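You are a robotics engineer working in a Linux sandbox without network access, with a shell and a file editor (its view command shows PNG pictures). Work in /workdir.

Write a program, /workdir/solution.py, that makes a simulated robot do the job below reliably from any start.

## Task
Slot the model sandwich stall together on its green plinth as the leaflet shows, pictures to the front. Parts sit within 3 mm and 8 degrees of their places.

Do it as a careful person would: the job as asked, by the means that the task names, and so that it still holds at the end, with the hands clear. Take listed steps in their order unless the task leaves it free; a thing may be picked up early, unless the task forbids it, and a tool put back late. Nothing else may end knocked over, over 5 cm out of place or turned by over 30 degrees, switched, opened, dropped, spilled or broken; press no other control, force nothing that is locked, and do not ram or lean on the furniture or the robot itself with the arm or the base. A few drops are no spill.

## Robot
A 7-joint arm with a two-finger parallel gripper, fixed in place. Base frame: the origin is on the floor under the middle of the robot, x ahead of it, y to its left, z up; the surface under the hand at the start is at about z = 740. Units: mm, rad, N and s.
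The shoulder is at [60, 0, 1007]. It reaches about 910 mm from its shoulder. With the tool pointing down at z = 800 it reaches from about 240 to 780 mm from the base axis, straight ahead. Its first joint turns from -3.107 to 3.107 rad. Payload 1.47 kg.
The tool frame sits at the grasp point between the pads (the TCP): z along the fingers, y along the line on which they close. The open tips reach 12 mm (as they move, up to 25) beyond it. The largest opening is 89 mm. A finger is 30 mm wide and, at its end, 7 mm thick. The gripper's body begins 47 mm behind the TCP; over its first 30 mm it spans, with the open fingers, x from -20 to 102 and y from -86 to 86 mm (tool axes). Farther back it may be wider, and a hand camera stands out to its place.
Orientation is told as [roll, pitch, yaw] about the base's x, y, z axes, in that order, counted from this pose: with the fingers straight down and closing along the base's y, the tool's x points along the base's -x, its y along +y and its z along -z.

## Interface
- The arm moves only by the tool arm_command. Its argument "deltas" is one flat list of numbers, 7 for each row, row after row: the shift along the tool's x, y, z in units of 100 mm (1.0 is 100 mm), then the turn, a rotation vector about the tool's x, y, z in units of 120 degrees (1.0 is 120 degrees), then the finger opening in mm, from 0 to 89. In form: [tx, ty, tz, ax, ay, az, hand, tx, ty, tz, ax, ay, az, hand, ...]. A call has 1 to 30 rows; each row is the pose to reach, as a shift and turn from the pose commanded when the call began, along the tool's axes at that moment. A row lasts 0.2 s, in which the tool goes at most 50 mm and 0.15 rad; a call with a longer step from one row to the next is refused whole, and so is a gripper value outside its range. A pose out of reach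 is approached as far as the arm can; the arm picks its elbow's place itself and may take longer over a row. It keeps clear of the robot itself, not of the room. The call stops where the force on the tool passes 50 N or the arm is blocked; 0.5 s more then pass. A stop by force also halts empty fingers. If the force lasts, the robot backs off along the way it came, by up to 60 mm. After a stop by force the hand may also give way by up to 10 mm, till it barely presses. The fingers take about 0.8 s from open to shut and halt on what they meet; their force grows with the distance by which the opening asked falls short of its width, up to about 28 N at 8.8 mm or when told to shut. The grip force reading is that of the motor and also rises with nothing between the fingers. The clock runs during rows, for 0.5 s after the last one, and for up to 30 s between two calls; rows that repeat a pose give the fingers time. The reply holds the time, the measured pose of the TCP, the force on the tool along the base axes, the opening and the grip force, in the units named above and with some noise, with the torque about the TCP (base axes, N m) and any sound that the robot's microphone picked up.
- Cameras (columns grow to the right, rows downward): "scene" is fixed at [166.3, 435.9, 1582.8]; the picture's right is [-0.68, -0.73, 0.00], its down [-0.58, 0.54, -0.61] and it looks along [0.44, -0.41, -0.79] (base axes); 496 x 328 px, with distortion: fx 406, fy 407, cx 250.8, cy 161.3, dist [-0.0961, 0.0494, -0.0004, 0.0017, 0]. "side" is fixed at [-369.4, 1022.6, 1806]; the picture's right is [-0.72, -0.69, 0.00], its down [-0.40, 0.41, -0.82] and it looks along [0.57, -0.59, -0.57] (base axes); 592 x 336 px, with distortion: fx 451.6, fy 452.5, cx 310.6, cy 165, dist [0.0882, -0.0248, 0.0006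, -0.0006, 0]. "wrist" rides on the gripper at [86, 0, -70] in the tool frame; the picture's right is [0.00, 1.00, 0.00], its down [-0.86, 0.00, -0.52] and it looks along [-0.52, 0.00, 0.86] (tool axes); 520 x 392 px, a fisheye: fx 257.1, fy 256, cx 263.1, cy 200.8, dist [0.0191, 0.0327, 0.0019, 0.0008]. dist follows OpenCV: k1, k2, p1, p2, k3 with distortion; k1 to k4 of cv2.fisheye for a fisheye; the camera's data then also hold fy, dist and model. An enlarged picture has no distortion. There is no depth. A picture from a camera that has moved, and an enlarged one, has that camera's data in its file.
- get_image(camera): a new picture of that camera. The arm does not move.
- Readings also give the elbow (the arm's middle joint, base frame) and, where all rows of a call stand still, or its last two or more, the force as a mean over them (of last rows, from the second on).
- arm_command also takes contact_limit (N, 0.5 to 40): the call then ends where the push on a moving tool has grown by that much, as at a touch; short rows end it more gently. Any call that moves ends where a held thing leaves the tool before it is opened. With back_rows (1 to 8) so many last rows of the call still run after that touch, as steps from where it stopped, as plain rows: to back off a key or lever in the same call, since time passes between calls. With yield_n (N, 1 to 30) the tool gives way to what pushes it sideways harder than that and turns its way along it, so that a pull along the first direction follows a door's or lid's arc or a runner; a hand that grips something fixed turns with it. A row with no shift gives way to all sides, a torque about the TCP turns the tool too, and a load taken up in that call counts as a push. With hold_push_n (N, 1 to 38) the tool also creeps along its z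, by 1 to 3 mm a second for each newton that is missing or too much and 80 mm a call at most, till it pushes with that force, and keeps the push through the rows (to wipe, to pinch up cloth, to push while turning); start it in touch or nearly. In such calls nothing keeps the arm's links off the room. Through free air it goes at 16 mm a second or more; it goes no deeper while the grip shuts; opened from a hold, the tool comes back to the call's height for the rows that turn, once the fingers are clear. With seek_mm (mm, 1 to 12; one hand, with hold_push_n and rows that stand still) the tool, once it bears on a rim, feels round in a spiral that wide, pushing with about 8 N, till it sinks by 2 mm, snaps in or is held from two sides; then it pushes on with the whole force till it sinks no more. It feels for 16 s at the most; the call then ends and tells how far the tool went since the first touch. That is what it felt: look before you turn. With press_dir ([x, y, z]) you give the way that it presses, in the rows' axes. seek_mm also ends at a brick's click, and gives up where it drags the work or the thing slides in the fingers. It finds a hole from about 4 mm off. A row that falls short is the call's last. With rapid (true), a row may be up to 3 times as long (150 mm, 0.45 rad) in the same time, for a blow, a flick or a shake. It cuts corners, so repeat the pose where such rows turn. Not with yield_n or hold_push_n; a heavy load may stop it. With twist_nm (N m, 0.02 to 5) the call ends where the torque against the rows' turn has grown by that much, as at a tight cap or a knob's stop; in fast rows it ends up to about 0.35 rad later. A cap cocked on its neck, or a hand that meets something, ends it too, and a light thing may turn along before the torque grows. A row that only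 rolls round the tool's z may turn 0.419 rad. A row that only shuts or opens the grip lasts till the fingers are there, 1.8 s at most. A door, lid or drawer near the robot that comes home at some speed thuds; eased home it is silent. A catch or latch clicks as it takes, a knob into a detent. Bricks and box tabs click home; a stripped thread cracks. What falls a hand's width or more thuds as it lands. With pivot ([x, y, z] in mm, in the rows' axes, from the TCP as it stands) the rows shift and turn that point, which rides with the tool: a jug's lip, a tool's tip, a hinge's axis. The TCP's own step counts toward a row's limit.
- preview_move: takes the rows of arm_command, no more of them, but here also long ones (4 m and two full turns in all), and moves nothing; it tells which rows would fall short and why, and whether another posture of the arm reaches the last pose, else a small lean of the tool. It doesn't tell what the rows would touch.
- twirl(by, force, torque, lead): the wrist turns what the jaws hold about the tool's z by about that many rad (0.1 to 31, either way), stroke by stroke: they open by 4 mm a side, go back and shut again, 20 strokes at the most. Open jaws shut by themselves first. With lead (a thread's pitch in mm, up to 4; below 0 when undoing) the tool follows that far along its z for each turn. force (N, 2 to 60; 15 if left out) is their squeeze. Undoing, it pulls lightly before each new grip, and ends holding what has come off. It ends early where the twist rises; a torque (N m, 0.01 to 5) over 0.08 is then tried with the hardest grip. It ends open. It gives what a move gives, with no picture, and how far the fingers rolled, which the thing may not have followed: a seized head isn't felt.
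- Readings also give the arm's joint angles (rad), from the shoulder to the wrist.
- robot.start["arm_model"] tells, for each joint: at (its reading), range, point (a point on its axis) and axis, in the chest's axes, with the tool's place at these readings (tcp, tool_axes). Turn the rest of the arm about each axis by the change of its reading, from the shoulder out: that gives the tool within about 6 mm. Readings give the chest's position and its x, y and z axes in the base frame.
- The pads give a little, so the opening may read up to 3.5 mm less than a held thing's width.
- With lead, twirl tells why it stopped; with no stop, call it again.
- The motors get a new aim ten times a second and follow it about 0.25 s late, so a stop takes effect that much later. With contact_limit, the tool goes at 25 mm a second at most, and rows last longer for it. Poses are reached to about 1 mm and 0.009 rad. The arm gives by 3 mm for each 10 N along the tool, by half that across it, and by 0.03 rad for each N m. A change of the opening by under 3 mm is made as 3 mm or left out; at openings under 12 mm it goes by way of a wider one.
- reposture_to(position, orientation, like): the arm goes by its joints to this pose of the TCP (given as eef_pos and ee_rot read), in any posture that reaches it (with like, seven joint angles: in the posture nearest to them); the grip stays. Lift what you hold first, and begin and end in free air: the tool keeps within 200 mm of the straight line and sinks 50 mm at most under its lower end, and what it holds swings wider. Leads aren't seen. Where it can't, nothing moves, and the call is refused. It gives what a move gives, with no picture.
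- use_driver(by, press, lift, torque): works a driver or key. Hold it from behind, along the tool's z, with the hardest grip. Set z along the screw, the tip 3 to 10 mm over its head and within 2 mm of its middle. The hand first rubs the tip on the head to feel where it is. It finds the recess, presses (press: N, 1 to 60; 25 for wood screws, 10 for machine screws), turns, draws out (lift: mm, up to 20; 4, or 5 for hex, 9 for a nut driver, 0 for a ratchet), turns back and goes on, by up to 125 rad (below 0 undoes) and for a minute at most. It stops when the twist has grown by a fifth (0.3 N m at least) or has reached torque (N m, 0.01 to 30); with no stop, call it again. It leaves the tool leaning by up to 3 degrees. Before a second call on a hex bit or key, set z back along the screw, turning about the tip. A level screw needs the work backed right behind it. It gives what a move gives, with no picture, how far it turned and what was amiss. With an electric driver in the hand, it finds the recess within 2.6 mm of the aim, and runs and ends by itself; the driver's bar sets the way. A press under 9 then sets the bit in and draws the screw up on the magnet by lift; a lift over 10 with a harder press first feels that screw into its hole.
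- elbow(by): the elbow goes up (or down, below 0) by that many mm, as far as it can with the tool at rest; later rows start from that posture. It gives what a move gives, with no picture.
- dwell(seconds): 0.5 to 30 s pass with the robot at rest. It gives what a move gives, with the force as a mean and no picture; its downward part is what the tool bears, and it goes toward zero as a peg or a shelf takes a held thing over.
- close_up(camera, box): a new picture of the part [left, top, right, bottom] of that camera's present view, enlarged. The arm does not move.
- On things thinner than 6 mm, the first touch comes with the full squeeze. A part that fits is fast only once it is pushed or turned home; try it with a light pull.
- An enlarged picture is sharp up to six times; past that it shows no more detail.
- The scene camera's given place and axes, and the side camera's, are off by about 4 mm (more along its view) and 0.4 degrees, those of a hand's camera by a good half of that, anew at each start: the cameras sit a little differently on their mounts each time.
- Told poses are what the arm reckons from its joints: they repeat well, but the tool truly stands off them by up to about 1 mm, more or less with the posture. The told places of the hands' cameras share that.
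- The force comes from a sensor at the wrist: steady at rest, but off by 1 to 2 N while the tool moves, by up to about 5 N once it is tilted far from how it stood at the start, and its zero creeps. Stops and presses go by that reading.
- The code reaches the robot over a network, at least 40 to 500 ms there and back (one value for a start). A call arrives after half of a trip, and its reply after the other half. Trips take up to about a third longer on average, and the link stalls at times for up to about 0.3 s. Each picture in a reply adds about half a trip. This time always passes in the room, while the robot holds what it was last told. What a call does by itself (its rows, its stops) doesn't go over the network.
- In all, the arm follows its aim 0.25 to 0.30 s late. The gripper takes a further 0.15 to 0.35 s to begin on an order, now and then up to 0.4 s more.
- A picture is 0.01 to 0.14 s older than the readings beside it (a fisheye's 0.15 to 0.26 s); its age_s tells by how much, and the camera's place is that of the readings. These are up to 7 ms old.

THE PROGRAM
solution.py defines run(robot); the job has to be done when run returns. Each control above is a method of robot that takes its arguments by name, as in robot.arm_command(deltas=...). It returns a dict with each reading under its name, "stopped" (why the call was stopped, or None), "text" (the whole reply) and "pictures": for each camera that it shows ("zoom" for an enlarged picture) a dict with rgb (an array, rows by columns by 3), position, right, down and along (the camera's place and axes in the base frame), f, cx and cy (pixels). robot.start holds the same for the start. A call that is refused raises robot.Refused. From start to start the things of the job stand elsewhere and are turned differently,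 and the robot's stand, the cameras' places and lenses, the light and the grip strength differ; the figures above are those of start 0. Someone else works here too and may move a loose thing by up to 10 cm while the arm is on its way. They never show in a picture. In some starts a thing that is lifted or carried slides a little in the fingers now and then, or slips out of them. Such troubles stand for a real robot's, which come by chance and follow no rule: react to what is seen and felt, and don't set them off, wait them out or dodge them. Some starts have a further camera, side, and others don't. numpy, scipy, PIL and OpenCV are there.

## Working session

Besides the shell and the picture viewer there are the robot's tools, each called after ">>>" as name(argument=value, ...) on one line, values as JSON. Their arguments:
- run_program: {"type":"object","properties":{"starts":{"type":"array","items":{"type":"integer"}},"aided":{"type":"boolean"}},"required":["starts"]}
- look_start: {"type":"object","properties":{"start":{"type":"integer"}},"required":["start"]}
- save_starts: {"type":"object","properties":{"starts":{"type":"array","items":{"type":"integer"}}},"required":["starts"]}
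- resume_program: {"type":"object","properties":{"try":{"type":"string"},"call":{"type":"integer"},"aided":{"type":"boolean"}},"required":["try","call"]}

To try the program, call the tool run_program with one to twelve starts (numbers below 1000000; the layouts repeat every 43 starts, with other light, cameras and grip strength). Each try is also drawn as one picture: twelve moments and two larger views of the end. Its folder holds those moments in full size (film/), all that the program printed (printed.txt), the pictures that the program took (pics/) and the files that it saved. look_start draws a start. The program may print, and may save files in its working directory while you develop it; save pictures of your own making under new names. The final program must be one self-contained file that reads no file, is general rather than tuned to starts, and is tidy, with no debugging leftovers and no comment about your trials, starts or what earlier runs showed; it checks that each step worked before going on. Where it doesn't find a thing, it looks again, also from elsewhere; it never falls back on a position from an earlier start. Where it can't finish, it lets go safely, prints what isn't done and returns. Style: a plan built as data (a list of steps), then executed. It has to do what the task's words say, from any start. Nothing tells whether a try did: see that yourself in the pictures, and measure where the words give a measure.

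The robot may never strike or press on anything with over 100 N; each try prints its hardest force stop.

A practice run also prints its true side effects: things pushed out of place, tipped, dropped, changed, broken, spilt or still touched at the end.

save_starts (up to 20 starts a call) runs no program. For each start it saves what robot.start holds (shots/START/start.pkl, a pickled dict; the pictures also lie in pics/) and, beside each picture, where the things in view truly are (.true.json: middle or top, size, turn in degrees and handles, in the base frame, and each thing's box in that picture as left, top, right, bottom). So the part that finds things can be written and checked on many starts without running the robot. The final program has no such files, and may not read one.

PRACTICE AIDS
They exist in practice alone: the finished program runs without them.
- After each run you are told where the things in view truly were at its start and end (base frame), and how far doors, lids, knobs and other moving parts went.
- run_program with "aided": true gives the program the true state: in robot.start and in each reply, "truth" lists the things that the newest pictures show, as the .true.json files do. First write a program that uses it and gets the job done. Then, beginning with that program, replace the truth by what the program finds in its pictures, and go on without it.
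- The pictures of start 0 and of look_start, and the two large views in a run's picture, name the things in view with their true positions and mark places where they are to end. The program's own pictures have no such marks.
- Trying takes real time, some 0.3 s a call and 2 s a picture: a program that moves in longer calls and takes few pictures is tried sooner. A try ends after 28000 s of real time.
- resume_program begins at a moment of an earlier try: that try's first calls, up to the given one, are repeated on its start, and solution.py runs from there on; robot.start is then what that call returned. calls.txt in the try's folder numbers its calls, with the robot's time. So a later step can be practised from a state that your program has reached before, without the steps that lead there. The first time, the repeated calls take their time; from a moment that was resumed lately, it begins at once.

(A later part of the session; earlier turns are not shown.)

```bash
cd /workdir; cat src/4_arm.py src/5_plan.py
```

```text
# ---------------------------------------------------------------- the arm

DOWN = ry(180)


class Chain:
    """The arm's joints, as its model tells them."""

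    def __init__(self, start):
        model = start["arm_model"]
        chest = frame(start["chest position"], *start["chest axes"])
        self.zero = np.array(model["at"])
        self.points = apply(chest, model["point"])
        self.axes = unit(np.array(model["axis"]) @ chest[:3, :3].T)
        self.tool = chest @ frame(model["tcp"], *model["tool_axes"])
        self.low, self.high = (np.array(model["range"]) + (0.15, -0.15)).T
        self.low[[3, 5]], self.high[3] = (0.6, 0.25), 2.75

    def forward(self, joints):
        """The tool's pose, and a point on each joint's axis with that axis."""
        where, points, axes = np.eye(4), [], []
        for point, axis, angle in zip(self.points, self.axes, np.degrees(joints - self.zero)):
            points.append(apply(where, point))
            axes.append(where[:3, :3] @ axis)
            joint = pose(turn=axis * angle)
            joint[:3, 3] = point - joint[:3, :3] @ point
            where = where @ joint
        return where @ self.tool, np.array(points), np.array(axes)

    def solve(self, goal, like=None):
        """Joint angles for a tool pose, or None; like the given ones, or with the elbow up."""
        heading = np.arctan2(*(goal[1::-1, 3] - self.points[0, 1::-1]))
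        level = swing(goal[:3, 2], -UP) @ goal
        roll = (heading - np.arctan2(level[1, 0], level[0, 0]) + np.pi) % (2 * np.pi) - np.pi
        joints = np.array([heading, 0.4, 0, 1.5, 0, 1.2, roll]) if like is None else like
        low, high = np.minimum(self.low, joints - 0.1), np.maximum(self.high, joints + 0.1)
        if like is None:
            low, high = self.low, self.high
        for _ in range(30):
            joints = np.clip(joints, low, high)
            tool, points, axes = self.forward(joints)
            miss = np.r_[goal[:3, 3] - tool[:3, 3], 300 * np.radians(turn_of(goal @ inv(tool)))]
            if norm(miss) < 0.2:
                return joints
            slopes = np.vstack([np.cross(axes, tool[:3, 3] - points).T, 300 * axes.T])
            slopes[:, 2] = 0
            step = np.linalg.solve(slopes.T @ slopes + 30 * np.eye(7), slopes.T @ miss)
            joints = joints + step * min(1.0, 0.5 / abs(step).max())
        return None


class Arm:
    """Moves the hand, and keeps the thing that stands for it where the hand is."""

    def __init__(self, robot):
        self.robot, self.chain = robot, Chain(robot.start)
        self.hand = Thing("hand")
        self.base = Thing("base", turned([(100, -400), (100, 150)]), pose(self.chain.points[1]))
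        self.trim = np.eye(4)
        self.read(robot.start)
        self.opening = min(89.0, self.gap)
        self.lenses = robot.start["pictures"]
        self.cameras = {name: Thing(name, local=told_pose(lens))
                        for name, lens in self.lenses.items()}
        self.mount = inv(self.chain.tool) @ self.cameras["wrist"].local
        self.cameras["wrist"] = Thing("wrist", local=self.mount, parent=self.hand)

    @property
    def pose(self):
        return self.hand.local

    def read(self, reply):
        self.told = pose(reply["eef_pos"])
        self.told[:3, :3] = Rotation.from_euler("xyz", reply["ee_rot"]).as_matrix() @ DOWN[:3, :3]
        self.hand.local = self.told @ self.trim
        self.gap = float(reply["finger_gap"])
        self.hand.shape = hand_shape(round(2 * self.gap) / 2)
        self.joints = np.array(reply["joint angles"], float)
        self.force = np.array(reply["ft_force"], float)
        self.stopped = reply["stopped"]

    def call(self, control, **arguments):
        try:
            return getattr(self.robot, control)(**arguments)
        except self.robot.Refused as refusal:
            raise Trouble(f"the robot refused a call ({refusal})") from refusal

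    def follow(self, path, rest=2, **options):
        """Runs through the poses and rests at the last; tells whether it got there."""
        path = list(path) + [path[-1]] * rest
        while path:
            back, deltas = inv(self.pose), []
            while path and len(deltas) < 7 * 30 and norm(turn_of(back @ path[0])) < 165:
                goal = path.pop(0)
                step = back @ goal
                deltas += [*step[:3, 3] / 100, *turn_of(step) / 120, self.opening]
            self.read(self.call("arm_command", deltas=[float(d) for d in deltas], **options))
            if self.stopped or max(np.divide(apart(self.pose, goal), (15, 4))) > 1:
                return False
        return True

    def line(self, goal, step=12.0, **options):
        """Goes straight to a pose, by that many mm a row."""
        distance, angle = apart(self.pose, goal)
        count = int(np.ceil(max(distance / step, angle / 5, 1)))
        return self.follow([between(self.pose, goal, (k + 1) / count) for k in range(count)],
                           **options)

    def shift(self, by, **options):
        return self.line(pose(by) @ self.pose, **options)

    def raise_elbow(self):
        """Brings the elbow back on top if it has drifted to one side."""
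        shoulder, elbow, wrist = self.chain.forward(self.joints)[1][1::2]
        if abs((elbow - shoulder) @ unit(np.cross(UP, wrist - shoulder))) > 70:
            self.read(self.call("elbow", by=200))

    def fingers(self, opening):
        self.opening = float(np.clip(opening, 0, 89))
        self.follow([self.pose], rest=3)

    def look(self, points, camera="wrist"):
        """An enlarged picture that takes in the points."""
        lens = self.lenses[camera]
        spots = pixels(lens, apply(inv(self.cameras[camera].pose), points))
        size = np.array(lens["rgb"].shape[1::-1])
        low, high = np.clip(spots.min(0), 0, size), np.clip(spots.max(0), 0, size)
        half = np.minimum(max(*(high - low) / 2, size[0] / 12), size / 2)
        middle = np.clip((low + high) / 2, half, size - half)
        box = [int(round(v)) for v in (*(middle - half), *(middle + half))]
        picture = self.call("close_up", camera=camera, box=box)["pictures"]["zoom"]
        if camera == "wrist":
            self.hand.local = told_pose(picture) @ inv(self.mount)
            self.trim = inv(self.told) @ self.hand.local
        return View(picture, self.cameras[camera], self.hand)


class Room:
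    """Tells how much room the hand and its load have among things that stand still."""

    def __init__(self, things):
        self.obstacles = [(thing.shape, thing.pose) for thing in things]

    def around(self, shape, where, enough):
        least = enough
        for other, place in self.obstacles:
            there = inv(place) @ where
            if shape.distance(apply(inv(there), [other.centre]))[0] - other.radius < least:
                least = min(least, other.distance(apply(there, shape.skin)).min(),
                            shape.distance(apply(inv(there), other.skin)).min())
                if least < -1:
                    break
        return least

    def left(self, where, gap, load=None, enough=40.0):
        """The least distance to a thing, with the hand at this pose and opening."""
        least = self.around(hand_shape(round(gap)), where, enough)
        if load is not None and least > -1:
            least = self.around(load.shape, pose(-6 * UP) @ where @ load.local, least)
        return least


def ladder(chain, where, like):
    """Heights and joint angles on the way up from a pose, drawn in as far as reach needs."""
    inward, draw, rungs = -unit(where[:3, 3] * (1, 1, 0)), 0, []
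    for rise in (15, 30, 55, 80, 110, 150, 200, 260):
        for draw in range(draw, 200, 10):
            joints = chain.solve(pose(UP * rise + draw * inward) @ where, like)
            if joints is not None:
                rungs.append((where[2, 3] + rise, joints))
                break
    return rungs


def rows_through(chain, stops, room, gap, load, margin):
    """Rows along straight lines in joint space, shorter near things, or None if too near."""
    ends = [chain.forward(joints)[0] for joints in (stops[0], stops[-1])]
    tight = [min(4.0, room.left(end, gap, load)) - 1.0 for end in ends]
    rows = [ends[0]]
    for a, b in zip(stops, stops[1:]):
        share = 0.0
        pace = max(np.multiply(apart(chain.forward(a)[0], chain.forward(b)[0]), (1.2, 6)).max(),
                   300 * abs(b - a).max(), 1e-6)
        free = room.left(rows[-1], gap, load)
        while share < 1:
            share = min(1.0, share + np.clip(1.1 * free, 7, 40) / pace)
            rows.append(chain.forward(a + share * (b - a))[0])
            free = room.left(rows[-1], gap, load)
            near = (t + margin / 70 * apart(rows[-1], end)[0] for t, end in zip(tight, ends))
            if free < min(margin, *near):
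                return None
    return rows[1:]


def route(arm, goal, room, gap, load):
    """Rows that take the hand to the goal over whatever is in the way, or None."""
    joints = arm.chain.solve(goal)
    if joints is None:
        return None
    up, down = ladder(arm.chain, arm.pose, arm.joints), ladder(arm.chain, goal, joints)[::-1]
    heights = [0] + sorted(height for height, _ in up + down)
    for margin, top in itertools.product((16, 7, 2.5), heights):
        stops = [arm.joints, *(rung for height, rung in up + down if height <= top), joints]
        rows = rows_through(arm.chain, stops, room, gap, load, margin)
        if rows:
            return evened([arm.pose, *rows[:-1], goal])
    return None


def evened(path):
    """The path after its first pose, with no step too long for a row."""
    rows = []
    for a, b in zip(path, path[1:]):
        count = int(np.ceil(max(*np.divide(apart(a, b), (45, 8)), 1)))
        rows += [between(a, b, (k + 1) / count) for k in range(count)]
    return rows


# ---------------------------------------------------------------- the plan

@dataclass(eq=False)
class Step:
    """One picture of the leaflet."""
    part: str
    onto: tuple         # the things that take it
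    place: tuple        # where it ends, in the plinth's frame
    turns: tuple        # the ways it may face
    depth: float        # how far it slides in
    aside: tuple        # where it waits for a look at both halves of the joint
    holds: tuple        # where the pads may take it: (x, z, width), the best first
    play: tuple = (1.5, 0.3)    # how far off along its x and y it still goes in
    home: tuple = (-3.0, 1.8)   # between which heights over its place it is in
    rest: np.ndarray = field(default_factory=pose)      # its pose there, if not upright


ANY = tuple(range(0, 360, 15))
PLAN = [
    Step("back wall", ("plinth",), (-40, 45, 0), (0,), 10, (0, -9),
         ((0, 60, 3), (15, 60, 3), (-15, 60, 3))),
    Step("left wall", ("plinth",), (-86.5, 21.5, 0), (-90, 90), 10, (-13, -4), ((0, 63, 3),)),
    Step("right wall", ("plinth",), (6.5, 21.5, 0), (90, -90), 10, (13, -4), ((0, 63, 3),)),
    Step("dotted panel", ("plinth",), (-40, -2, 0), (0,), 10, (0, -10),
         ((0, 24, 3), (0, 28, 3), (0, 32, 3))),
    Step("counter", ("dotted panel",), (-40, -2, 32), (0,), 6, (0, -24), ((0, 5, 24),)),
    Step("roof", ("left wall", "right wall"), (-40, 17.5, 74), (0,), 6, (0, -45),
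         ((0, 13, 13), (0, 14.3, 13)), (0.6, 1.5)),
    Step("sign", ("roof",), (-40, 17.5, 87.5), (0,), 10, (0, -10), ((0, 20, 3),)),
    Step("dark tree", ("plinth",), (66, 28, 0), (0,), 10, (0, -9), ((0, 44, 3), (0, 52, 3))),
    Step("pale tree", ("dark tree",), (66, 28, 0), (90, -90), 72, (0, -14),
         ((20.5, 50, 3), (-20.5, 50, 3)), (0.5, 0.8)),
    Step("table", ("plinth",), (58, -31, 0), ANY, 10, (0, -26),
         ((0, 23, 34), (0, 1.5, 22)), (1.0, 1.0)),
    Step("parasol", ("table",), (58, -31, 7), ANY, 20, (0, -12), ((0, 56, 46),), (1.5, 1.5)),
    Step("chalkboard", ("plinth",), (-78, -42, 0), (0,), 10, (0, -9),
         ((0, 30, 3), (-4, 39, 3))),
]

# The height on each thing at which it takes another part.
MOUTHS = {"plinth": 0, "dotted panel": 38, "left wall": 80, "right wall": 80, "roof": 13.5,
          "dark tree": 50, "table": 27}


def parkings(name):
    """Steps that stand a plate in the board's longest holder for a new grip, the most useful first."""
    for spin in (0, 90, -90, 78, -78, 102, -102) if name in EDGE_HOLDS else ():
        x, _, z = apply(ry(spin), SHAPES[name].fixed_marks[:, :3]).T
        sunk = x[z < z.min() + 9.5]
        if np.ptp(sunk) < 56.5:
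            rest = at(-(sunk.min() + sunk.max()) / 2, 0, -12 - z.min()) @ ry(spin)
            yield Step(name, ("board",), HOLDERS["back wall"], (0, 180), 12, (0, -9), (), home=(-7, 6), rest=rest)
```

```bash
cd /workdir; sed -n 1,370p src/6_job.py
```

```text
# ---------------------------------------------------------------- looking

AHEAD = np.array([550.0, 60.0, BENCH])
VANTAGES = corners((390, 620), (-400, -150, 100, 350), (BENCH,))


def surround(thing, margin):
    """Points that take in a thing with a margin round it."""
    points = apply(thing.pose, np.vstack(thing.shape.solids))
    return (points[:, None] + margin * np.vstack([np.eye(3), -np.eye(3)])).reshape(-1, 3)


def viewpoint(point, yaw, lean, distance):
    """The hand's pose from which its camera sees the point from that side, clear of the fingers."""
    ahead = np.array([86, 0, -70]) + distance * np.array([-0.26, 0, 0.966])
    return pose(point) @ rz(yaw) @ ry(-lean) @ DOWN @ pose(-ahead)


def upright(where):
    result = swing(where[:3, 2], UP) @ where
    result[:3, 3] = where[:3, 3]
    return result


class Workplace:
    """Keeps track of where the things are, and takes the hand about among them."""

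    def __init__(self, robot):
        self.arm = Arm(robot)
        self.hand, self.wrist = self.arm.hand, self.arm.cameras["wrist"]
        self.things = {name: Thing(name, shape) for name, shape in SHAPES.items()}
        self.board, self.plinth = self.things["board"], self.things["plinth"]
        self.surroundings = Thing("surroundings", SURROUNDINGS, np.eye(4), self.board)
        self.lost, self.haunts, self.clutter, self.earlier, self.held = set(), {}, [], [], None

    def present(self):
        return [thing for thing in self.things.values()
                if thing.local is not None and thing not in self.lost]

    def room(self, without=None, clutter=True):
        standing = [thing for thing in self.things.values() if thing.local is not None
                    and thing not in (self.held, without) and thing not in self.lost - {self.plinth}]
        if self.board.local is not None:
            standing.append(self.surroundings)
        return Room([self.arm.base, *standing, *self.clutter * clutter])

    def floor_at(self, points):
        """The points, each put down on what a thing would lie on there."""
        points = np.array(points, float)
        points[:, 2] = BENCH + 16 if self.board.local is None else self.board.pose[2, 3] - 16
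        for thing in (self.board, self.plinth):
            if thing in self.present():
                flat = apply(inv(thing.pose), points) * (1, 1, 0)
                points[thing.shape.distance(flat - UP) < 0, 2] = thing.pose[2, 3]
        return points

    def way_to(self, goal, opening=None):
        gap = max(self.arm.gap, opening or 0)
        return (route(self.arm, goal, self.room(), gap, self.held)
                or self.clutter and route(self.arm, goal, self.room(clutter=False), gap, self.held))

    def travel(self, goal, opening=None):
        """Takes the hand to the goal; tells whether there was a way."""
        arm = self.arm
        for again in range(3):
            arm.raise_elbow()
            rows = self.way_to(goal, opening)
            if not rows:
                return False
            arm.opening = arm.opening if opening is None else opening
            if not arm.follow(rows):
                if arm.stopped:
                    raise Trouble(f"the arm stopped on its way ({arm.stopped})")
                return False
            distance, angle = apart(arm.pose, goal)
            if distance < 3 + again and angle < 1.5 + again:
                return True
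        return False

    def go_and_see(self, point, distance, yaws=(-90, 90, 180), slant=0):
        """Takes the camera to where it sees the point, from the first side that it can."""
        room = self.room()
        for (far, lean), yaw in itertools.product(((0, slant), (0, 0), (60, 0), (0, 20), (60, 30)), yaws):
            goal = viewpoint(point, yaw, lean, distance + far)
            if room.left(goal, self.arm.gap, self.held) > 12 and self.travel(goal):
                return True
        return False

    def fit(self, views, shown, free):
        return fit(views, shown, free, list(dict.fromkeys([self.hand, *self.present(), *shown])))

    def best_fit(self, views, thing, guesses, spread, weigh=lambda views, thing: 1.0):
        """Fits a thing from each guess at its local pose, keeps the best and tells its quality."""
        tried = [(0.0, thing.local)]
        for thing.local in guesses:
            quality = self.fit(views, [thing], {thing: spread})
            tried.append((quality * weigh(views, thing), thing.local))
        quality, thing.local = max(tried, key=lambda item: item[0])
        return quality

    def overview(self, points):
        """The scene camera's view of the points, and how well it could be aligned on the plinth."""
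        view = self.arm.look(points, "scene")
        before = view.camera.local
        quality = self.fit([view], [self.plinth], {view.camera: (1, 1, 0.5, 0, 0, 0.05)})
        if quality < 0.6:
            view.camera.local = before
        return view, quality

    def survey(self):
        """Finds the plinth, the board and the parts that may have rolled off it."""
        arm, plinth, board = self.arm, self.plinth, self.board
        for thing in self.things.values():
            thing.put(None)
        self.find(plinth)
        board.put(plinth.pose @ inv(at(*HOLDERS["plinth"])))
        parts = [thing for thing in self.things.values() if thing not in (board, plinth)]
        for part in parts:
            part.put(board.pose @ at(*HOLDERS[part.name]), board)
        plinth_views = self.calibrate()
        board.put(plinth.pose @ inv(at(*HOLDERS["plinth"])))
        views = []
        for point in apply(board.pose, [(-150, 0, 0), (150, 0, 0)]):
            if self.go_and_see(point, 330):
                views.append(arm.look(grid(point, 200, 200)))
        self.fit(views, [board], {board: (25, 25, 0, 0, 0, 5)})
        if self.fit(views, [board], {board: (2, 2, 0, 0, 0, 0.4)}) < 0.5:
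            raise Trouble("the parts board was not found")
        scene = arm.look(surround(board, 20), "scene")
        for reach in (4, 1):
            self.fit([scene], self.present(), {scene.camera: reach * np.repeat((1, 0.1), 3)})
        loose = [part for part in parts if part.shape.profile]
        self.lost |= {part for part in loose if not self.confirm(part)}
        for part in loose:
            with contextlib.suppress(Hopeless):
                self.locate(part)
        self.earlier = plinth_views + views
        for view in self.earlier:
            view.known |= {thing: thing.pose for thing in [*self.present(), self.surroundings]}

    def calibrate(self):
        """Feels how high the plinth is, then sees it from three sides to learn how the camera sits."""
        arm, plinth = self.arm, self.plinth
        if (not self.travel(plinth.pose @ at(30, 0, tip_of(0) + 18) @ DOWN, 0)
                or arm.shift(-32 * UP, step=2.5, contact_limit=2.5)):
            raise Trouble("the fingers did not meet the plinth")
        plinth.local[2, 3] = arm.pose[2, 3] - tip_of(0)
        arm.shift(20 * UP)
        views = [arm.look(surround(plinth, 12)) for yaw in (-90, 180, 90)
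                 if self.go_and_see(plinth.pose[:3, 3], 230, (yaw,))]
        for _ in range(2 * (len(views) > 1)):
            spots, terms = [], []
            for view in views:
                self.fit([view], [plinth], {plinth: (4, 4, 0, 0, 0, 1), self.wrist: (0, 0, 2, 0, 0, 0)})
                spots += list(plinth.local[:2, 3])
                terms += list(np.c_[np.eye(2), -view.where(self.hand)[:2, :2]])
            plinth.local[:2, 3], shift = np.linalg.lstsq(terms, spots, rcond=None)[0].reshape(2, 2)
            self.wrist.local = at(*shift, 0) @ self.wrist.local
        free = {plinth: (1, 1, 0, 0, 0, 0.5), self.wrist: (1.5, 1.5, 1.5, 0.25, 0.25, 0.25)}
        if len(views) < 2 or min(self.fit(views, [plinth], free) for _ in range(2)) < 0.8:
            self.wrist.local = arm.mount
            raise Trouble("the plinth did not stay where it was seen")
        return views

    def confirm(self, part, yaws=(-90, 90, 180)):
        """Whether a close look shows the part where it is thought to be."""
        return (self.go_and_see(part.centre, 200, yaws)
                and self.refit([self.arm.look(surround(part, 10))], part) > 0.55)

    def refit(self, views, part):
        """Measures anew a part that stands where it was."""
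        spread = (1.5, 1.5, 0.5, 1.5, 1.5, 0) if part.shape.profile else (1, 1, 0.2, 0.8, 0.2, 0.5)
        before = part.local
        quality = self.fit(views, [part], {part: spread})
        if quality < 0.55:
            part.local = before
        return quality

    def others(self, thing):
        """All else that pictures may show."""
        things = [other for other in self.present() if not other.rides_on(thing)]
        return things + [self.hand] + [self.surroundings] * (self.board.local is not None)

    def look_for(self, thing, point, reach):
        """A view round the point that tells for each pixel how much it looks like the thing."""
        view = self.arm.look(grid(point, reach, reach))
        earlier = [old for old in self.earlier if thing in old.known and thing is not self.plinth]
        view.alike = likeness(view, thing, point, self.others(thing), earlier)
        return view

    def candidates(self, view, thing, places, gap, most):
        """Scores and poses of the thing at those of the places that the view shows."""
        places = places[norm(places[:, :2], axis=1) > 260]
        places = places[~view.hidden(places + 6 * UP, None, self.others(thing))]
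        rests = lying(thing.shape, RESTS[thing.name], 15 if thing.shape.profile else 6)
        return search(view, thing.shape, rests, places, gap, most)

    def leads(self, view, thing, point, last):
        """The spots round the point at which the view may show the thing, the likeliest first."""
        places = self.floor_at(grid(point, 280, max(4, thing.shape.radius / 20)))
        found = self.candidates(view, thing, places, 2 * thing.shape.radius, 6)
        found = [(score, apply(guess, thing.shape.centre)) for score, guess in found if score > 0.06]
        found.sort(key=lambda item: -item[0] / (200**2 + norm(item[1] - last) ** 2))
        return [centre for _, centre in found]

    def locate(self, thing):
        if thing in self.lost:
            self.find(thing)

    def find(self, thing):
        """Looks for a thing: where it was taken from or brought to, then ever farther off."""
        last = AHEAD if thing.local is None else thing.centre
        self.lost.add(thing)
        for haunt in self.haunts.get(thing, ()):
            point = apply(haunt, thing.shape.centre)
            if norm((point - last)[:2]) < 60 and self.examine(thing, self.floor_at([point])[0]):
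                return
        points = self.floor_at([last, last, *sorted(VANTAGES, key=lambda p: norm(p - last))])
        for point, yaws in zip(points, itertools.cycle([(-90, 90, 180), (180, 90, -90)])):
            if not self.go_and_see(point, 330, yaws):
                continue
            leads = self.leads(self.look_for(thing, point, 180), thing, point, last)
            if any(self.examine(thing, lead) for lead in leads[:3]):
                return
        raise Hopeless(f"the {thing.name} was not found")

    def examine(self, thing, point):
        """Whether close looks from several sides show the thing near the point; it is then put there."""
        shape, views, before = thing.shape, [], (thing.local, thing.parent)
        reach, spread = shape.radius + 35, (3, 3, 3, 5, 5, 5)
        if thing is self.plinth:
            spread = (4, 4, 10 * (self.board.local is None), 0, 0, 3)
        places = self.floor_at(grid(point, 36, max(2.4, shape.radius / 35)))
        haunts = [haunt for haunt in self.haunts.get(thing, ())
                  if norm((apply(haunt, shape.centre) - point)[:2]) < 50]

        def look_from(*sides):
            for yaws in sides:
                if self.go_and_see(point, 170 + 0.8 * reach, yaws, 12):
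                    views.append(self.look_for(thing, point, reach))

        def best_of(known, found):
            guesses = [*known, *(where for _, where in found)]
            return self.best_fit(views, thing, guesses, spread, self.credence)

        thing.put(None)
        look_from(*[(-90, 90), (180, 135, -135)][:1 if self.board.local is None else 2])
        flat = [found for view in views for found in self.candidates(view, thing, places, 12, 4)]
        there = best_of(haunts, flat) > (0.68 if thing is self.plinth else 0.8)
        if not there and thing is not self.plinth and any(view.alike.mean() > 0.01 for view in views):
            look_from((90, 45, -45))
            known = haunts + [thing.local] * (thing.local is not None)
            there = best_of(known, tumble(views, shape, point, self.others(thing), 10)) > 0.66
        if not there:
            thing.local, thing.parent = before
            return False
        self.lost.remove(thing)
        if thing.name in EDGE_HOLDS:
            self.tell_face(views, thing)
        self.note_clutter(thing)
        return True

    def credence(self, views, thing):
        """From 0 to 1, how far the thing's pose covers pixels that look like it."""
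        points, values = apply(thing.pose, thing.shape.flesh), []
        for view in views:
            seen = view.inside(view.project(points), 1) & ~view.hidden(points, None, self.others(thing))
            values += list(view.sample(view.alike, points[seen]))
        return min(1.0, np.mean(values) / 0.3) if len(values) > len(points) / 2 else 0.0

    def tell_face(self, views, part):
        """Takes the face of a plate that shows for its back if it is plain, else for its front."""
        strength, square, view = max(((*pattern(view, part, self.others(part)), view) for view in views),
                                     key=lambda item: item[1])
        if square < 0.15:
            wrong = part.pose[:3, 1] @ self.board.pose[:3, 1] < 0
        else:
            wrong = (apply(inv(part.pose), view.eye)[1] > 0) != (strength < 0.08)
        if wrong:
            part.local = part.local @ rz(180)

    def note_clutter(self, part):
        """Takes what is coloured on the bench round the part for something to keep off."""
        if part is self.plinth or part.centre[2] > self.board.pose[2, 3] + 25:
            return
        view = self.arm.look(grid(part.centre, 150, 150))
        points = self.floor_at(grid(part.centre, 200, 5))
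        seen = view.inside(view.project(points + 10 * UP), 1) & (points[:, 2] < self.board.pose[2, 3] - 8)
        seen &= ~view.hidden(points + 10 * UP, None, [self.hand, self.surroundings, part, *self.present()])
        if seen.sum() < 500:
            return
        tint = view.sample(tints(view), points[seen] + 10 * UP)
        seen[seen] = norm(tint - np.median(tint, 0), axis=1) > 0.3
        mask = cv2.morphologyEx(seen.reshape(81, 81).astype(np.uint8), cv2.MORPH_OPEN, np.ones((4, 4)))
        count, labels = cv2.connectedComponents(mask)
        for label in range(1, count):
            foot = points[labels.ravel() == label]
            foot = foot[ConvexHull(foot[:, :2]).vertices]
            top = (3 * foot + foot.mean(0)) / 4 + 55 * UP
            heap = Thing("clutter", Shape([np.vstack([foot, foot + 25 * UP, top])]), np.eye(4))
            self.clutter = [old for old in self.clutter if norm(old.centre - heap.centre) > 20] + [heap]


# ---------------------------------------------------------------- holding

@dataclass
class Grip:
    """Where the hand is in the frame of the part that it holds, and how wide that is.

    A grip by a plate's edges tells the pose in which the fingertips are 3 mm off its near face.
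    """
    hand: np.ndarray
    width: float
    cost: float
    by_edges: bool = False

    @property
    def opening(self):
        return self.width + (10 if self.width < 10 else 12)

    @property
    def sunk(self):
        """The hand's pose with the fingertips all the way down."""
        return at(0, 6 * np.sign(self.hand[1, 2]) * self.by_edges, 0) @ self.hand


def face_grips(holds, tilts, insets, cost):
    for (rank, (x, z, width)), tilt, inset, flip in itertools.product(holds, tilts, insets, (0, 180)):
        hand = at(x, 0, z) @ ry(tilt) @ rz(flip) @ DOWN @ at(0, 0, inset - tip_of(width))
        yield Grip(hand, width, cost + 12 * rank - 3 * inset)


def edge_grips(holds):
    leans = (0, 25, -25, 38, -38, 45, -45, 52, -52)
    for (rank, (x, z, angle, width)), lean, face, flip in itertools.product(
            enumerate(holds), leans, (0, 180), (90, 270)):
        for side in {x, -x}:
            hand = at(side, 0, z) @ ry(angle) @ rx(face) @ at(0, -4.5, 0) @ rx(lean - 90) @ rz(flip)
            corner = 13.5 * np.sign(round(hand[1, 0] * hand[1, 2], 3))
            yield Grip(hand @ at(-corner, 0, -tip_of(width)), width, 40 + 8 * rank, True)


def rim_holds(shape):
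    """Places just inside the rim of a plate, all round it."""
    for angle in np.radians(range(0, 360, 45)):
        line = shape.centre + np.outer(np.arange(70), (np.cos(angle), 0, np.sin(angle)))
        inside = np.flatnonzero(shape.distance(line) < -1.4)
        if len(inside) and inside[-1] > 12:
            yield line[inside[-1] - 9, 0], line[inside[-1] - 9, 2], 3


@functools.lru_cache(maxsize=None)
def grips_for(step):
    """The ways to hold a part. It costs extra if the camera would look down on the parasol."""
    shape = SHAPES[step.part]
    if shape.profile:
        grips = list(face_grips(enumerate(step.holds), range(0, 181, 10), (11, 8, 5.5), 0))
    else:
        grips = list(face_grips(enumerate(step.holds), range(-50, 51, 5), (8,), 0))
    if step.part in EDGE_HOLDS:
        grips += face_grips([(0, hold) for hold in rim_holds(shape)], range(0, 360, 15), (8,), 45)
        grips += edge_grips(EDGE_HOLDS[step.part])
    for grip in grips:
        if step.part == "parasol" and grip.hand[1, 1] > 0:
            grip.cost += 0.5 * angle_between(grip.hand[:3, 2], -UP)
    alone = Room([Thing(step.part, shape, np.eye(4))])
    return [grip for grip in grips if alone.left(grip.sunk, grip.opening, enough=3) > 1.5]
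```

```bash
cd /workdir; sed -n 371,740p src/6_job.py
```

```text
def lean_of(grip, poses):
    """How far the hand leans at the least, holding the part so at one of the poses."""
    return min(angle_between((where @ grip.hand)[:3, 2], -UP) for where in poses)


def pinched(part, grip):
    """The held part's pose in the hand once the pads have centred and squared it."""
    local = part.local
    point = apply(grip.hand, (0, 0, tip_of(grip.width) - 8))
    spot = apply(local, point) * (1, 0, 1)
    if part.shape.profile:
        squared = swing(local[:3, 2], local[:3, 2] * (1, 0, 1)) @ local
    else:
        squared = swing(local[:3, :3] @ grip.hand[:3, 1], np.array([0, 1.0, 0])) @ local
    return pose(spot - apply(squared, point)) @ squared


def rolls_of(part):
    """The poses that the part may as well be taken to have: a round one's, rolled about its axis."""
    where = part.pose
    if not part.shape.profile:
        return [where]
    if abs(where[2, 2]) < 0.98:
        where = where @ rz(np.degrees(np.arctan2(where[2, 1], where[2, 0])))
    rolls = [where @ rz(roll) for roll in ANY]
    return sorted((r for r in rolls if abs(r[2, 1]) < 0.3), key=lambda r: round(abs(r[2, 1]), 1))


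def way_out(room, where, gap):
    """The shift, along the fingers or straight up, on which the open hand has the more room."""
    ways = (-40 * where[:3, 2], 40 * UP)
    rooms = [min(room.left(pose(way * share) @ where, gap, enough=6) for share in (0.25, 0.5, 1))
             for way in ways]
    return ways[1] if rooms[1] > rooms[0] + 0.5 else ways[0]


# ---------------------------------------------------------------- the job

class Job(Workplace):
    """Takes the parts and fits them."""

    def __init__(self, robot):
        super().__init__(robot)
        self.grip, self.errand = None, None

    def place_of(self, name):
        """A thing's place in the plinth's frame, of the ways it may face the one nearest to its own."""
        if name == "plinth":
            return np.eye(4)
        step = next(step for step in PLAN if step.part == name)
        now = inv(self.plinth.pose) @ self.things[name].pose
        return min((at(*step.place) @ rz(turn) for turn in step.turns), key=lambda p: apart(p, now)[1])

    def in_place(self, part):
        place = self.plinth.pose @ self.place_of(part.name)
        tilt, angle = angle_between(part.pose[:3, 2], UP), apart(part.pose, place)[1]
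        return (norm(part.centre - apply(place, part.shape.centre)) < 2.6
                and (tilt if part.shape.profile else angle) < 6)

    def goal_of(self, step, turn):
        """Where the part is to end, given how the things that take it stand."""
        if step.onto == ("board",):
            return upright(self.board.pose @ at(*step.place) @ rz(turn)) @ step.rest
        ideal, actual = [], []
        for name in step.onto:
            mouth = [(x, 0, MOUTHS[name]) for x in (-10, 10)]
            ideal += list(apply(self.place_of(name), mouth))
            actual += list(apply(inv(self.plinth.pose) @ self.things[name].pose, mouth))
        ideal, actual = (np.array(points)[:, :2] @ (1, 1j) for points in (ideal, actual))
        yaw = np.angle(((actual - actual.mean()) * np.conj(ideal - ideal.mean())).sum())
        middle = actual.mean() + (complex(*step.place[:2]) - ideal.mean()) * np.exp(1j * yaw)
        local = at(middle.real, middle.imag, step.place[2]) @ rz(np.degrees(yaw) + turn)
        return upright(self.plinth.pose @ local)

    def suits(self, room, where, grip, lift, margin):
        """Whether the hand has room to open and close at this pose and can go up from it."""
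        states = (0, grip.opening), (lift / 2, grip.opening), (0, grip.width)
        return (where[2, 2] < -0.3 and where[2, 0] > -0.72
                and all(room.left(pose(UP * z) @ where, gap, enough=margin + 1) > margin
                        for z, gap in states)
                and all(self.arm.chain.solve(pose(UP * z) @ where) is not None for z in (lift, 0)))

    def choose(self, grips, part, goals, lift):
        """A grip on the part as it lies with which it can be put at one of the goals, or None."""
        rolls, wide, bare = rolls_of(part), self.room(part), self.room(part, clutter=False)
        options = []
        for grip in grips:
            leans = lean_of(grip, rolls), lean_of(grip, goals)
            if max(leans) > (72 if part.shape.profile else 56):
                continue
            cost = round(grip.cost + 0.7 * np.hypot(*leans))
            options += [(cost, grip, wide, 5.0), (cost + 15, grip, wide, 2.0)]
            options += [(cost + 200, grip, bare, 2.0)] * bool(self.clutter)

        def usable():
            for _, grip, room, margin in sorted(options, key=lambda option: option[0]):
                starts = (r for r in rolls if self.suits(room, r @ grip.hand, grip, 30, margin))
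                for start in itertools.islice(starts, 1):
                    if any(self.suits(room, goal @ grip.hand, grip, lift, margin) for goal in goals):
                        yield grip, start

        for grip, start in itertools.islice(usable(), 15):
            if any(self.way_to(near, grip.opening) for near in self.approaches(part, start, grip)):
                part.put(start)
                return grip
        return None

    def approaches(self, part, where, grip):
        """The poses, with the part not yet between the fingers, from which the hand may go straight to it."""
        goal, alone = where @ grip.hand, Room([Thing(part.name, part.shape, where)])
        for shift in (way_out(self.room(), goal, grip.opening), 30 * UP, 60 * UP):
            nears = [pose(shift * share) @ goal for share in (1, 1.4, 1.8)]
            yield next((near for near in nears if alone.left(near, 0) > 5), nears[-1])

    def pick(self, part, grip):
        arm = self.arm
        if not any(self.travel(near, grip.opening) for near in self.approaches(part, part.pose, grip)):
            raise Trouble(f"there is no way to the {part.name}")
        if self.refit([arm.look(surround(part, 8))], part) < 0.55:
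            self.lost.add(part)
            raise Trouble(f"the {part.name} is not where it was")
        goal = part.pose @ grip.hand
        if not all(arm.line(stop, contact_limit=5) for stop in (between(goal, arm.pose, 0.12), goal)):
            raise Trouble(f"the fingers met something on their way to the {part.name}")
        if grip.by_edges:
            self.reach_down(part.pose[:3, :3] @ (grip.sunk - grip.hand)[:3, 3] / 6, grip)
        arm.fingers(0)
        if not max(1.2, grip.width - 4.5) < arm.gap < grip.width + 1.5:
            self.lost.add(part)
            raise Trouble(f"the fingers did not close on the {part.name}")
        self.held, self.grip, self.haunts[part] = part, grip, [part.pose]
        part.put(part.pose, self.hand)
        part.local = pinched(part, grip)
        arm.shift(UP * 24, step=4, contact_limit=12)
        self.check_hold()

    def reach_down(self, way, grip):
        """Feels for what a plate lies on, and leaves room for the fingers to lengthen as they close."""
        arm = self.arm
        if not arm.shift(way * 12, step=1.5, contact_limit=2):
            arm.line(arm.pose @ at(0, 0, min(0, tip_of(grip.opening) - tip_of(grip.width) + 1.5)))

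    def check_hold(self):
        if self.arm.gap < max(1.2, self.grip.width - 5):
            raise Trouble(f"the {self.held.name} has slipped out")

    def let_go(self, where, parent=None):
        """Opens the fingers, takes the part to be at that pose and draws the hand away."""
        arm = self.arm
        arm.fingers(self.grip.opening)
        self.held.put(where, parent)
        self.held = None
        arm.shift(way_out(self.room(), arm.pose, arm.gap), step=7, contact_limit=6)

    def clear_spots(self, part):
        """Poses of the part on the bench before the board, well away from other things."""
        others = [thing for thing in self.present() + self.clutter if thing is not part]
        points = self.floor_at(apply(self.board.pose, corners(range(-200, 201, 50), (-235,), (0,))))
        room = np.min([other.shape.distance(apply(inv(other.pose), points + 8 * UP)) for other in others], 0)
        order = np.argsort(norm(points - part.centre, axis=1) - 10 * np.minimum(room, 100))
        rests = lying(part.shape, STOPOVERS[part.name], 30)
        return [pose(point) @ rest for point in points[order[:2]] for rest in rests]

    def put_down(self, spots):
        """Lowers the held part at the nearest of the poses that suits, till it touches."""
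        arm, part, room = self.arm, self.held, self.room()
        spots = sorted(spots, key=lambda spot: apart(spot, part.pose)[1])
        for margin, spot in itertools.product((5.0, 1.0, -3.0), spots):
            goal = spot @ inv(part.local)
            if self.suits(room, goal, self.grip, 25, margin) and self.travel(pose(25 * UP) @ goal):
                break
        else:
            raise Trouble(f"there is no place to put the {part.name} down")
        arm.line(pose(12 * UP) @ goal)
        self.check_hold()
        near = surround(part, 12)
        self.measure_held(arm.look(near), self.overview(np.vstack([near, surround(self.plinth, 0)]))[0])
        arm.shift(-22 * UP, step=2, contact_limit=2, rest=0)
        self.check_hold()
        self.let_go(pose((part.centre - apply(spot, part.shape.centre)) * (1, 1, 0)) @ spot)

    def fetch(self, step, part):
        """Takes the part so that it can go in, or else so that it can be put down for a new grip."""
        for joint in [step, *parkings(part.name), None]:
            if joint is None:
                goals, lift = self.clear_spots(part), 25
                self.errand = functools.partial(self.put_down, goals)
            else:
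                goals, lift = [self.goal_of(joint, turn) for turn in joint.turns], joint.depth + 8
                self.errand = functools.partial(self.seat, joint, part)
            grip = self.choose(grips_for(step), part, goals, lift)
            if grip is not None:
                return self.pick(part, grip)
        raise Hopeless(f"there is no way to hold the {part.name}")

    def seat(self, step, part):
        """Brings the held part beside its place, measures, slides it in and lets go."""
        room, base = self.room(), self.board if "board" in step.onto else self.plinth
        for margin, turn in itertools.product((12.0, 5.0, 2.0, 0.5), step.turns):
            goal = self.goal_of(step, turn)
            wait = pose(base.pose[:3, :3] @ (*step.aside, step.depth + 15)) @ goal
            if (self.suits(room, goal @ inv(part.local), self.grip, step.depth + 8, margin)
                    and self.travel(wait @ inv(part.local))):
                break
        else:
            raise Trouble(f"there is no way to the {part.name}'s place")
        self.haunts[part][1:] = [goal]
        self.sight(step, part, turn)
        self.feel_in(step, part, turn)
        self.let_go(self.goal_of(step, turn), base)

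    def sight(self, step, part, turn):
        """Measures what takes the held part, and the part, which may have slid in the fingers."""
        arm, plinth = self.arm, self.plinth
        self.check_hold()
        mouth = pose(step.depth * UP) @ self.goal_of(step, turn)
        view = arm.look(np.vstack([surround(part, 10), apply(mouth, part.shape.skin)]))
        before = plinth.local
        seen = self.fit([view], [plinth], {plinth: (1, 1, 0, 0, 0, 0.4)}) > 0.7
        if not seen:
            plinth.local = before
        scene, quality = self.overview(np.vstack([surround(part, 15), surround(plinth, 0)]))
        if not seen and quality < 0.6 and "board" not in step.onto:
            self.lost.add(plinth)
            raise Trouble("the plinth is not where it was")
        for name in set(step.onto) - {"plinth"}:
            thing = self.things[name]
            tilt = min(0.4, 28 / thing.shape.radius)
            self.fit([view], [thing], {thing: (0.4, 0.4, 0.1, tilt, tilt / 2, tilt)})
        self.measure_held(view, scene)

    def measure_held(self, view, scene):
        """Fits the held part, which may have slid down or turned between the pads."""
        part = self.held
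        slid = [inv(self.arm.pose) @ pose(-by * UP) @ part.pose for by in (0, 4, 8)]
        if part.shape.profile:
            self.best_fit([view, scene], part, slid, (2.5, 1, 2.5, 2, 4, 0))
            self.fit([view], [part], {part: (0.7, 0.7, 0.5, 1, 1, 0)})
            return
        across = abs(self.grip.hand[:3, 1])
        spread = np.r_[2 - 1.6 * across, 0.4 + 2.6 * across]
        self.best_fit([view, scene], part, slid, np.maximum(spread, 1.5 * self.grip.by_edges))
        if not self.grip.by_edges:
            self.fit([view], [part], {part: (0.4, 0.4, 0.1, 0.3, 0.2, 0.3)})

    def feel_in(self, step, part, turn):
        """Lowers the part at the likeliest spot, again and again, till it slides home."""
        arm = self.arm
        skin = apply(step.rest, part.shape.skin)
        lead = skin[skin[:, 2] < skin[:, 2].min() + 0.5].mean(0) if step.depth < 30 else 36 * UP
        spots = grid(0, 3, 0.1)[:, :2]
        chance = 1 / (1 + ((spots / (0.6, 0.4)) ** 2).sum(1)) ** 2.5
        height = step.depth + 11

        def offset():
            return apply(step.rest @ inv(self.goal_of(step, turn)) @ part.pose @ inv(step.rest), lead) - lead

        def window(spot):
            return 1 / (1 + (((spots - spot) / step.play) ** 6).sum(-1))

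        for _ in range(12):
            goal, trials = self.goal_of(step, turn) @ inv(step.rest), spots[np.argsort(-chance)[:200]]
            best = trials[np.argmax(window(trials[:, None]) @ chance)]
            for _ in range(5):
                wanted = goal @ at(*best, height) @ step.rest @ inv(part.local)
                if apart(arm.pose, wanted)[1] < 0.35:
                    wanted = pose(goal[:3, :3] @ (np.r_[best, height] - offset())) @ arm.pose
                arm.line(wanted, step=4, contact_limit=4)
                if window(offset()[:2]) @ chance > 0.7 * window(best) @ chance:
                    break
            arm.shift(-UP * (offset()[2] + 3 - step.home[0]), step=3, contact_limit=4, rest=0)
            self.check_hold()
            if abs(offset()[2]) > 0.85 * step.home[1]:
                self.sight(step, part, turn)
            if offset()[2] < step.home[0]:
                raise Trouble(f"the {part.name} has missed its place")
            if offset()[2] < step.home[1]:
                return
            chance *= 1 - 0.9 * window(offset()[:2])
            height = offset()[2] + 2.5
            arm.shift(UP * 2.5, rest=0)
        raise Trouble(f"the {part.name} does not go in")

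    def check(self, part):
        """Looks whether the fitted part is at its place, from other sides too if in doubt."""
        arm, before = self.arm, part.local
        spread = (0.8, 0.8, 1.2, 1, 1, 0 if part.shape.profile else 1)
        views = [arm.look(surround(part, 10)), self.overview(surround(self.plinth, 40))[0]]
        for yaws in ((), (135, 90), (-135, -90)):
            if self.go_and_see(part.centre, 220, yaws):
                views = [view for view in views if view.camera is self.wrist][-1:]
                views.append(arm.look(surround(part, 15)))
            part.local = before
            if self.fit(views, [part], {part: spread}) > 0.5 and self.in_place(part):
                return
        self.lost.add(part)
        raise Trouble(f"the {part.name} does not sit at its place")

    def do(self, step):
        """Does a step, from whatever state its part is in."""
        part = self.things[step.part]
        for _ in range(5):
            self.locate(self.plinth)
            self.locate(part)
            if self.held is None and self.in_place(part):
                return part.put(part.pose, self.plinth)
            if self.held is None:
                self.fetch(step, part)
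            self.errand()
            if self.in_place(part):
                return self.check(part)
            self.haunts[part] = [part.pose]
            self.lost.add(part)
        raise Hopeless(f"no grip on the {part.name} lets it go in")

    def recover(self):
        """Gets the hand clear after a trouble, and notes a part that has left it."""
        arm = self.arm
        arm.follow([arm.pose], rest=4)
        if self.held is None:
            arm.fingers(max(arm.opening, arm.gap + 10) if arm.opening < 10 else arm.opening)
        elif arm.gap < max(1.2, self.grip.width - 5):
            self.held.put(self.held.pose)
            self.lost.add(self.held)
            self.held = None
        arm.shift(UP * 30, step=5, contact_limit=10)

    def persist(self, action, *arguments):
        """Does something, trying anew after a trouble; tells whether it is done."""
        for _ in range(6):
            try:
                action(*arguments)
                return True
            except Trouble as trouble:
                print(f"Trouble: {trouble}.")
                with contextlib.suppress(Trouble):
                    self.recover()
                if isinstance(trouble, Hopeless):
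                    break
        return False

    def withdraw(self):
        """Takes a part that is still held back to where it came from, and the hand well clear."""
        arm = self.arm
        if self.held is not None:
            if self.travel(pose(25 * UP) @ self.haunts[self.held][0] @ inv(self.held.local)):
                self.check_hold()
            arm.shift(-300 * UP, step=4, contact_limit=2)
            self.let_go(self.held.pose)
        if self.plinth.local is None or not self.go_and_see(self.plinth.centre, 330):
            arm.shift(80 * UP, contact_limit=5)


def run(robot):
    job, left = Job(robot), list(PLAN)
    if job.persist(job.survey):
        while left and job.persist(job.do, left[0]):
            del left[0]
    job.persist(job.withdraw)
    print(f"Not fitted: {', '.join(step.part for step in left)}." if left else "The stall is complete.")
```

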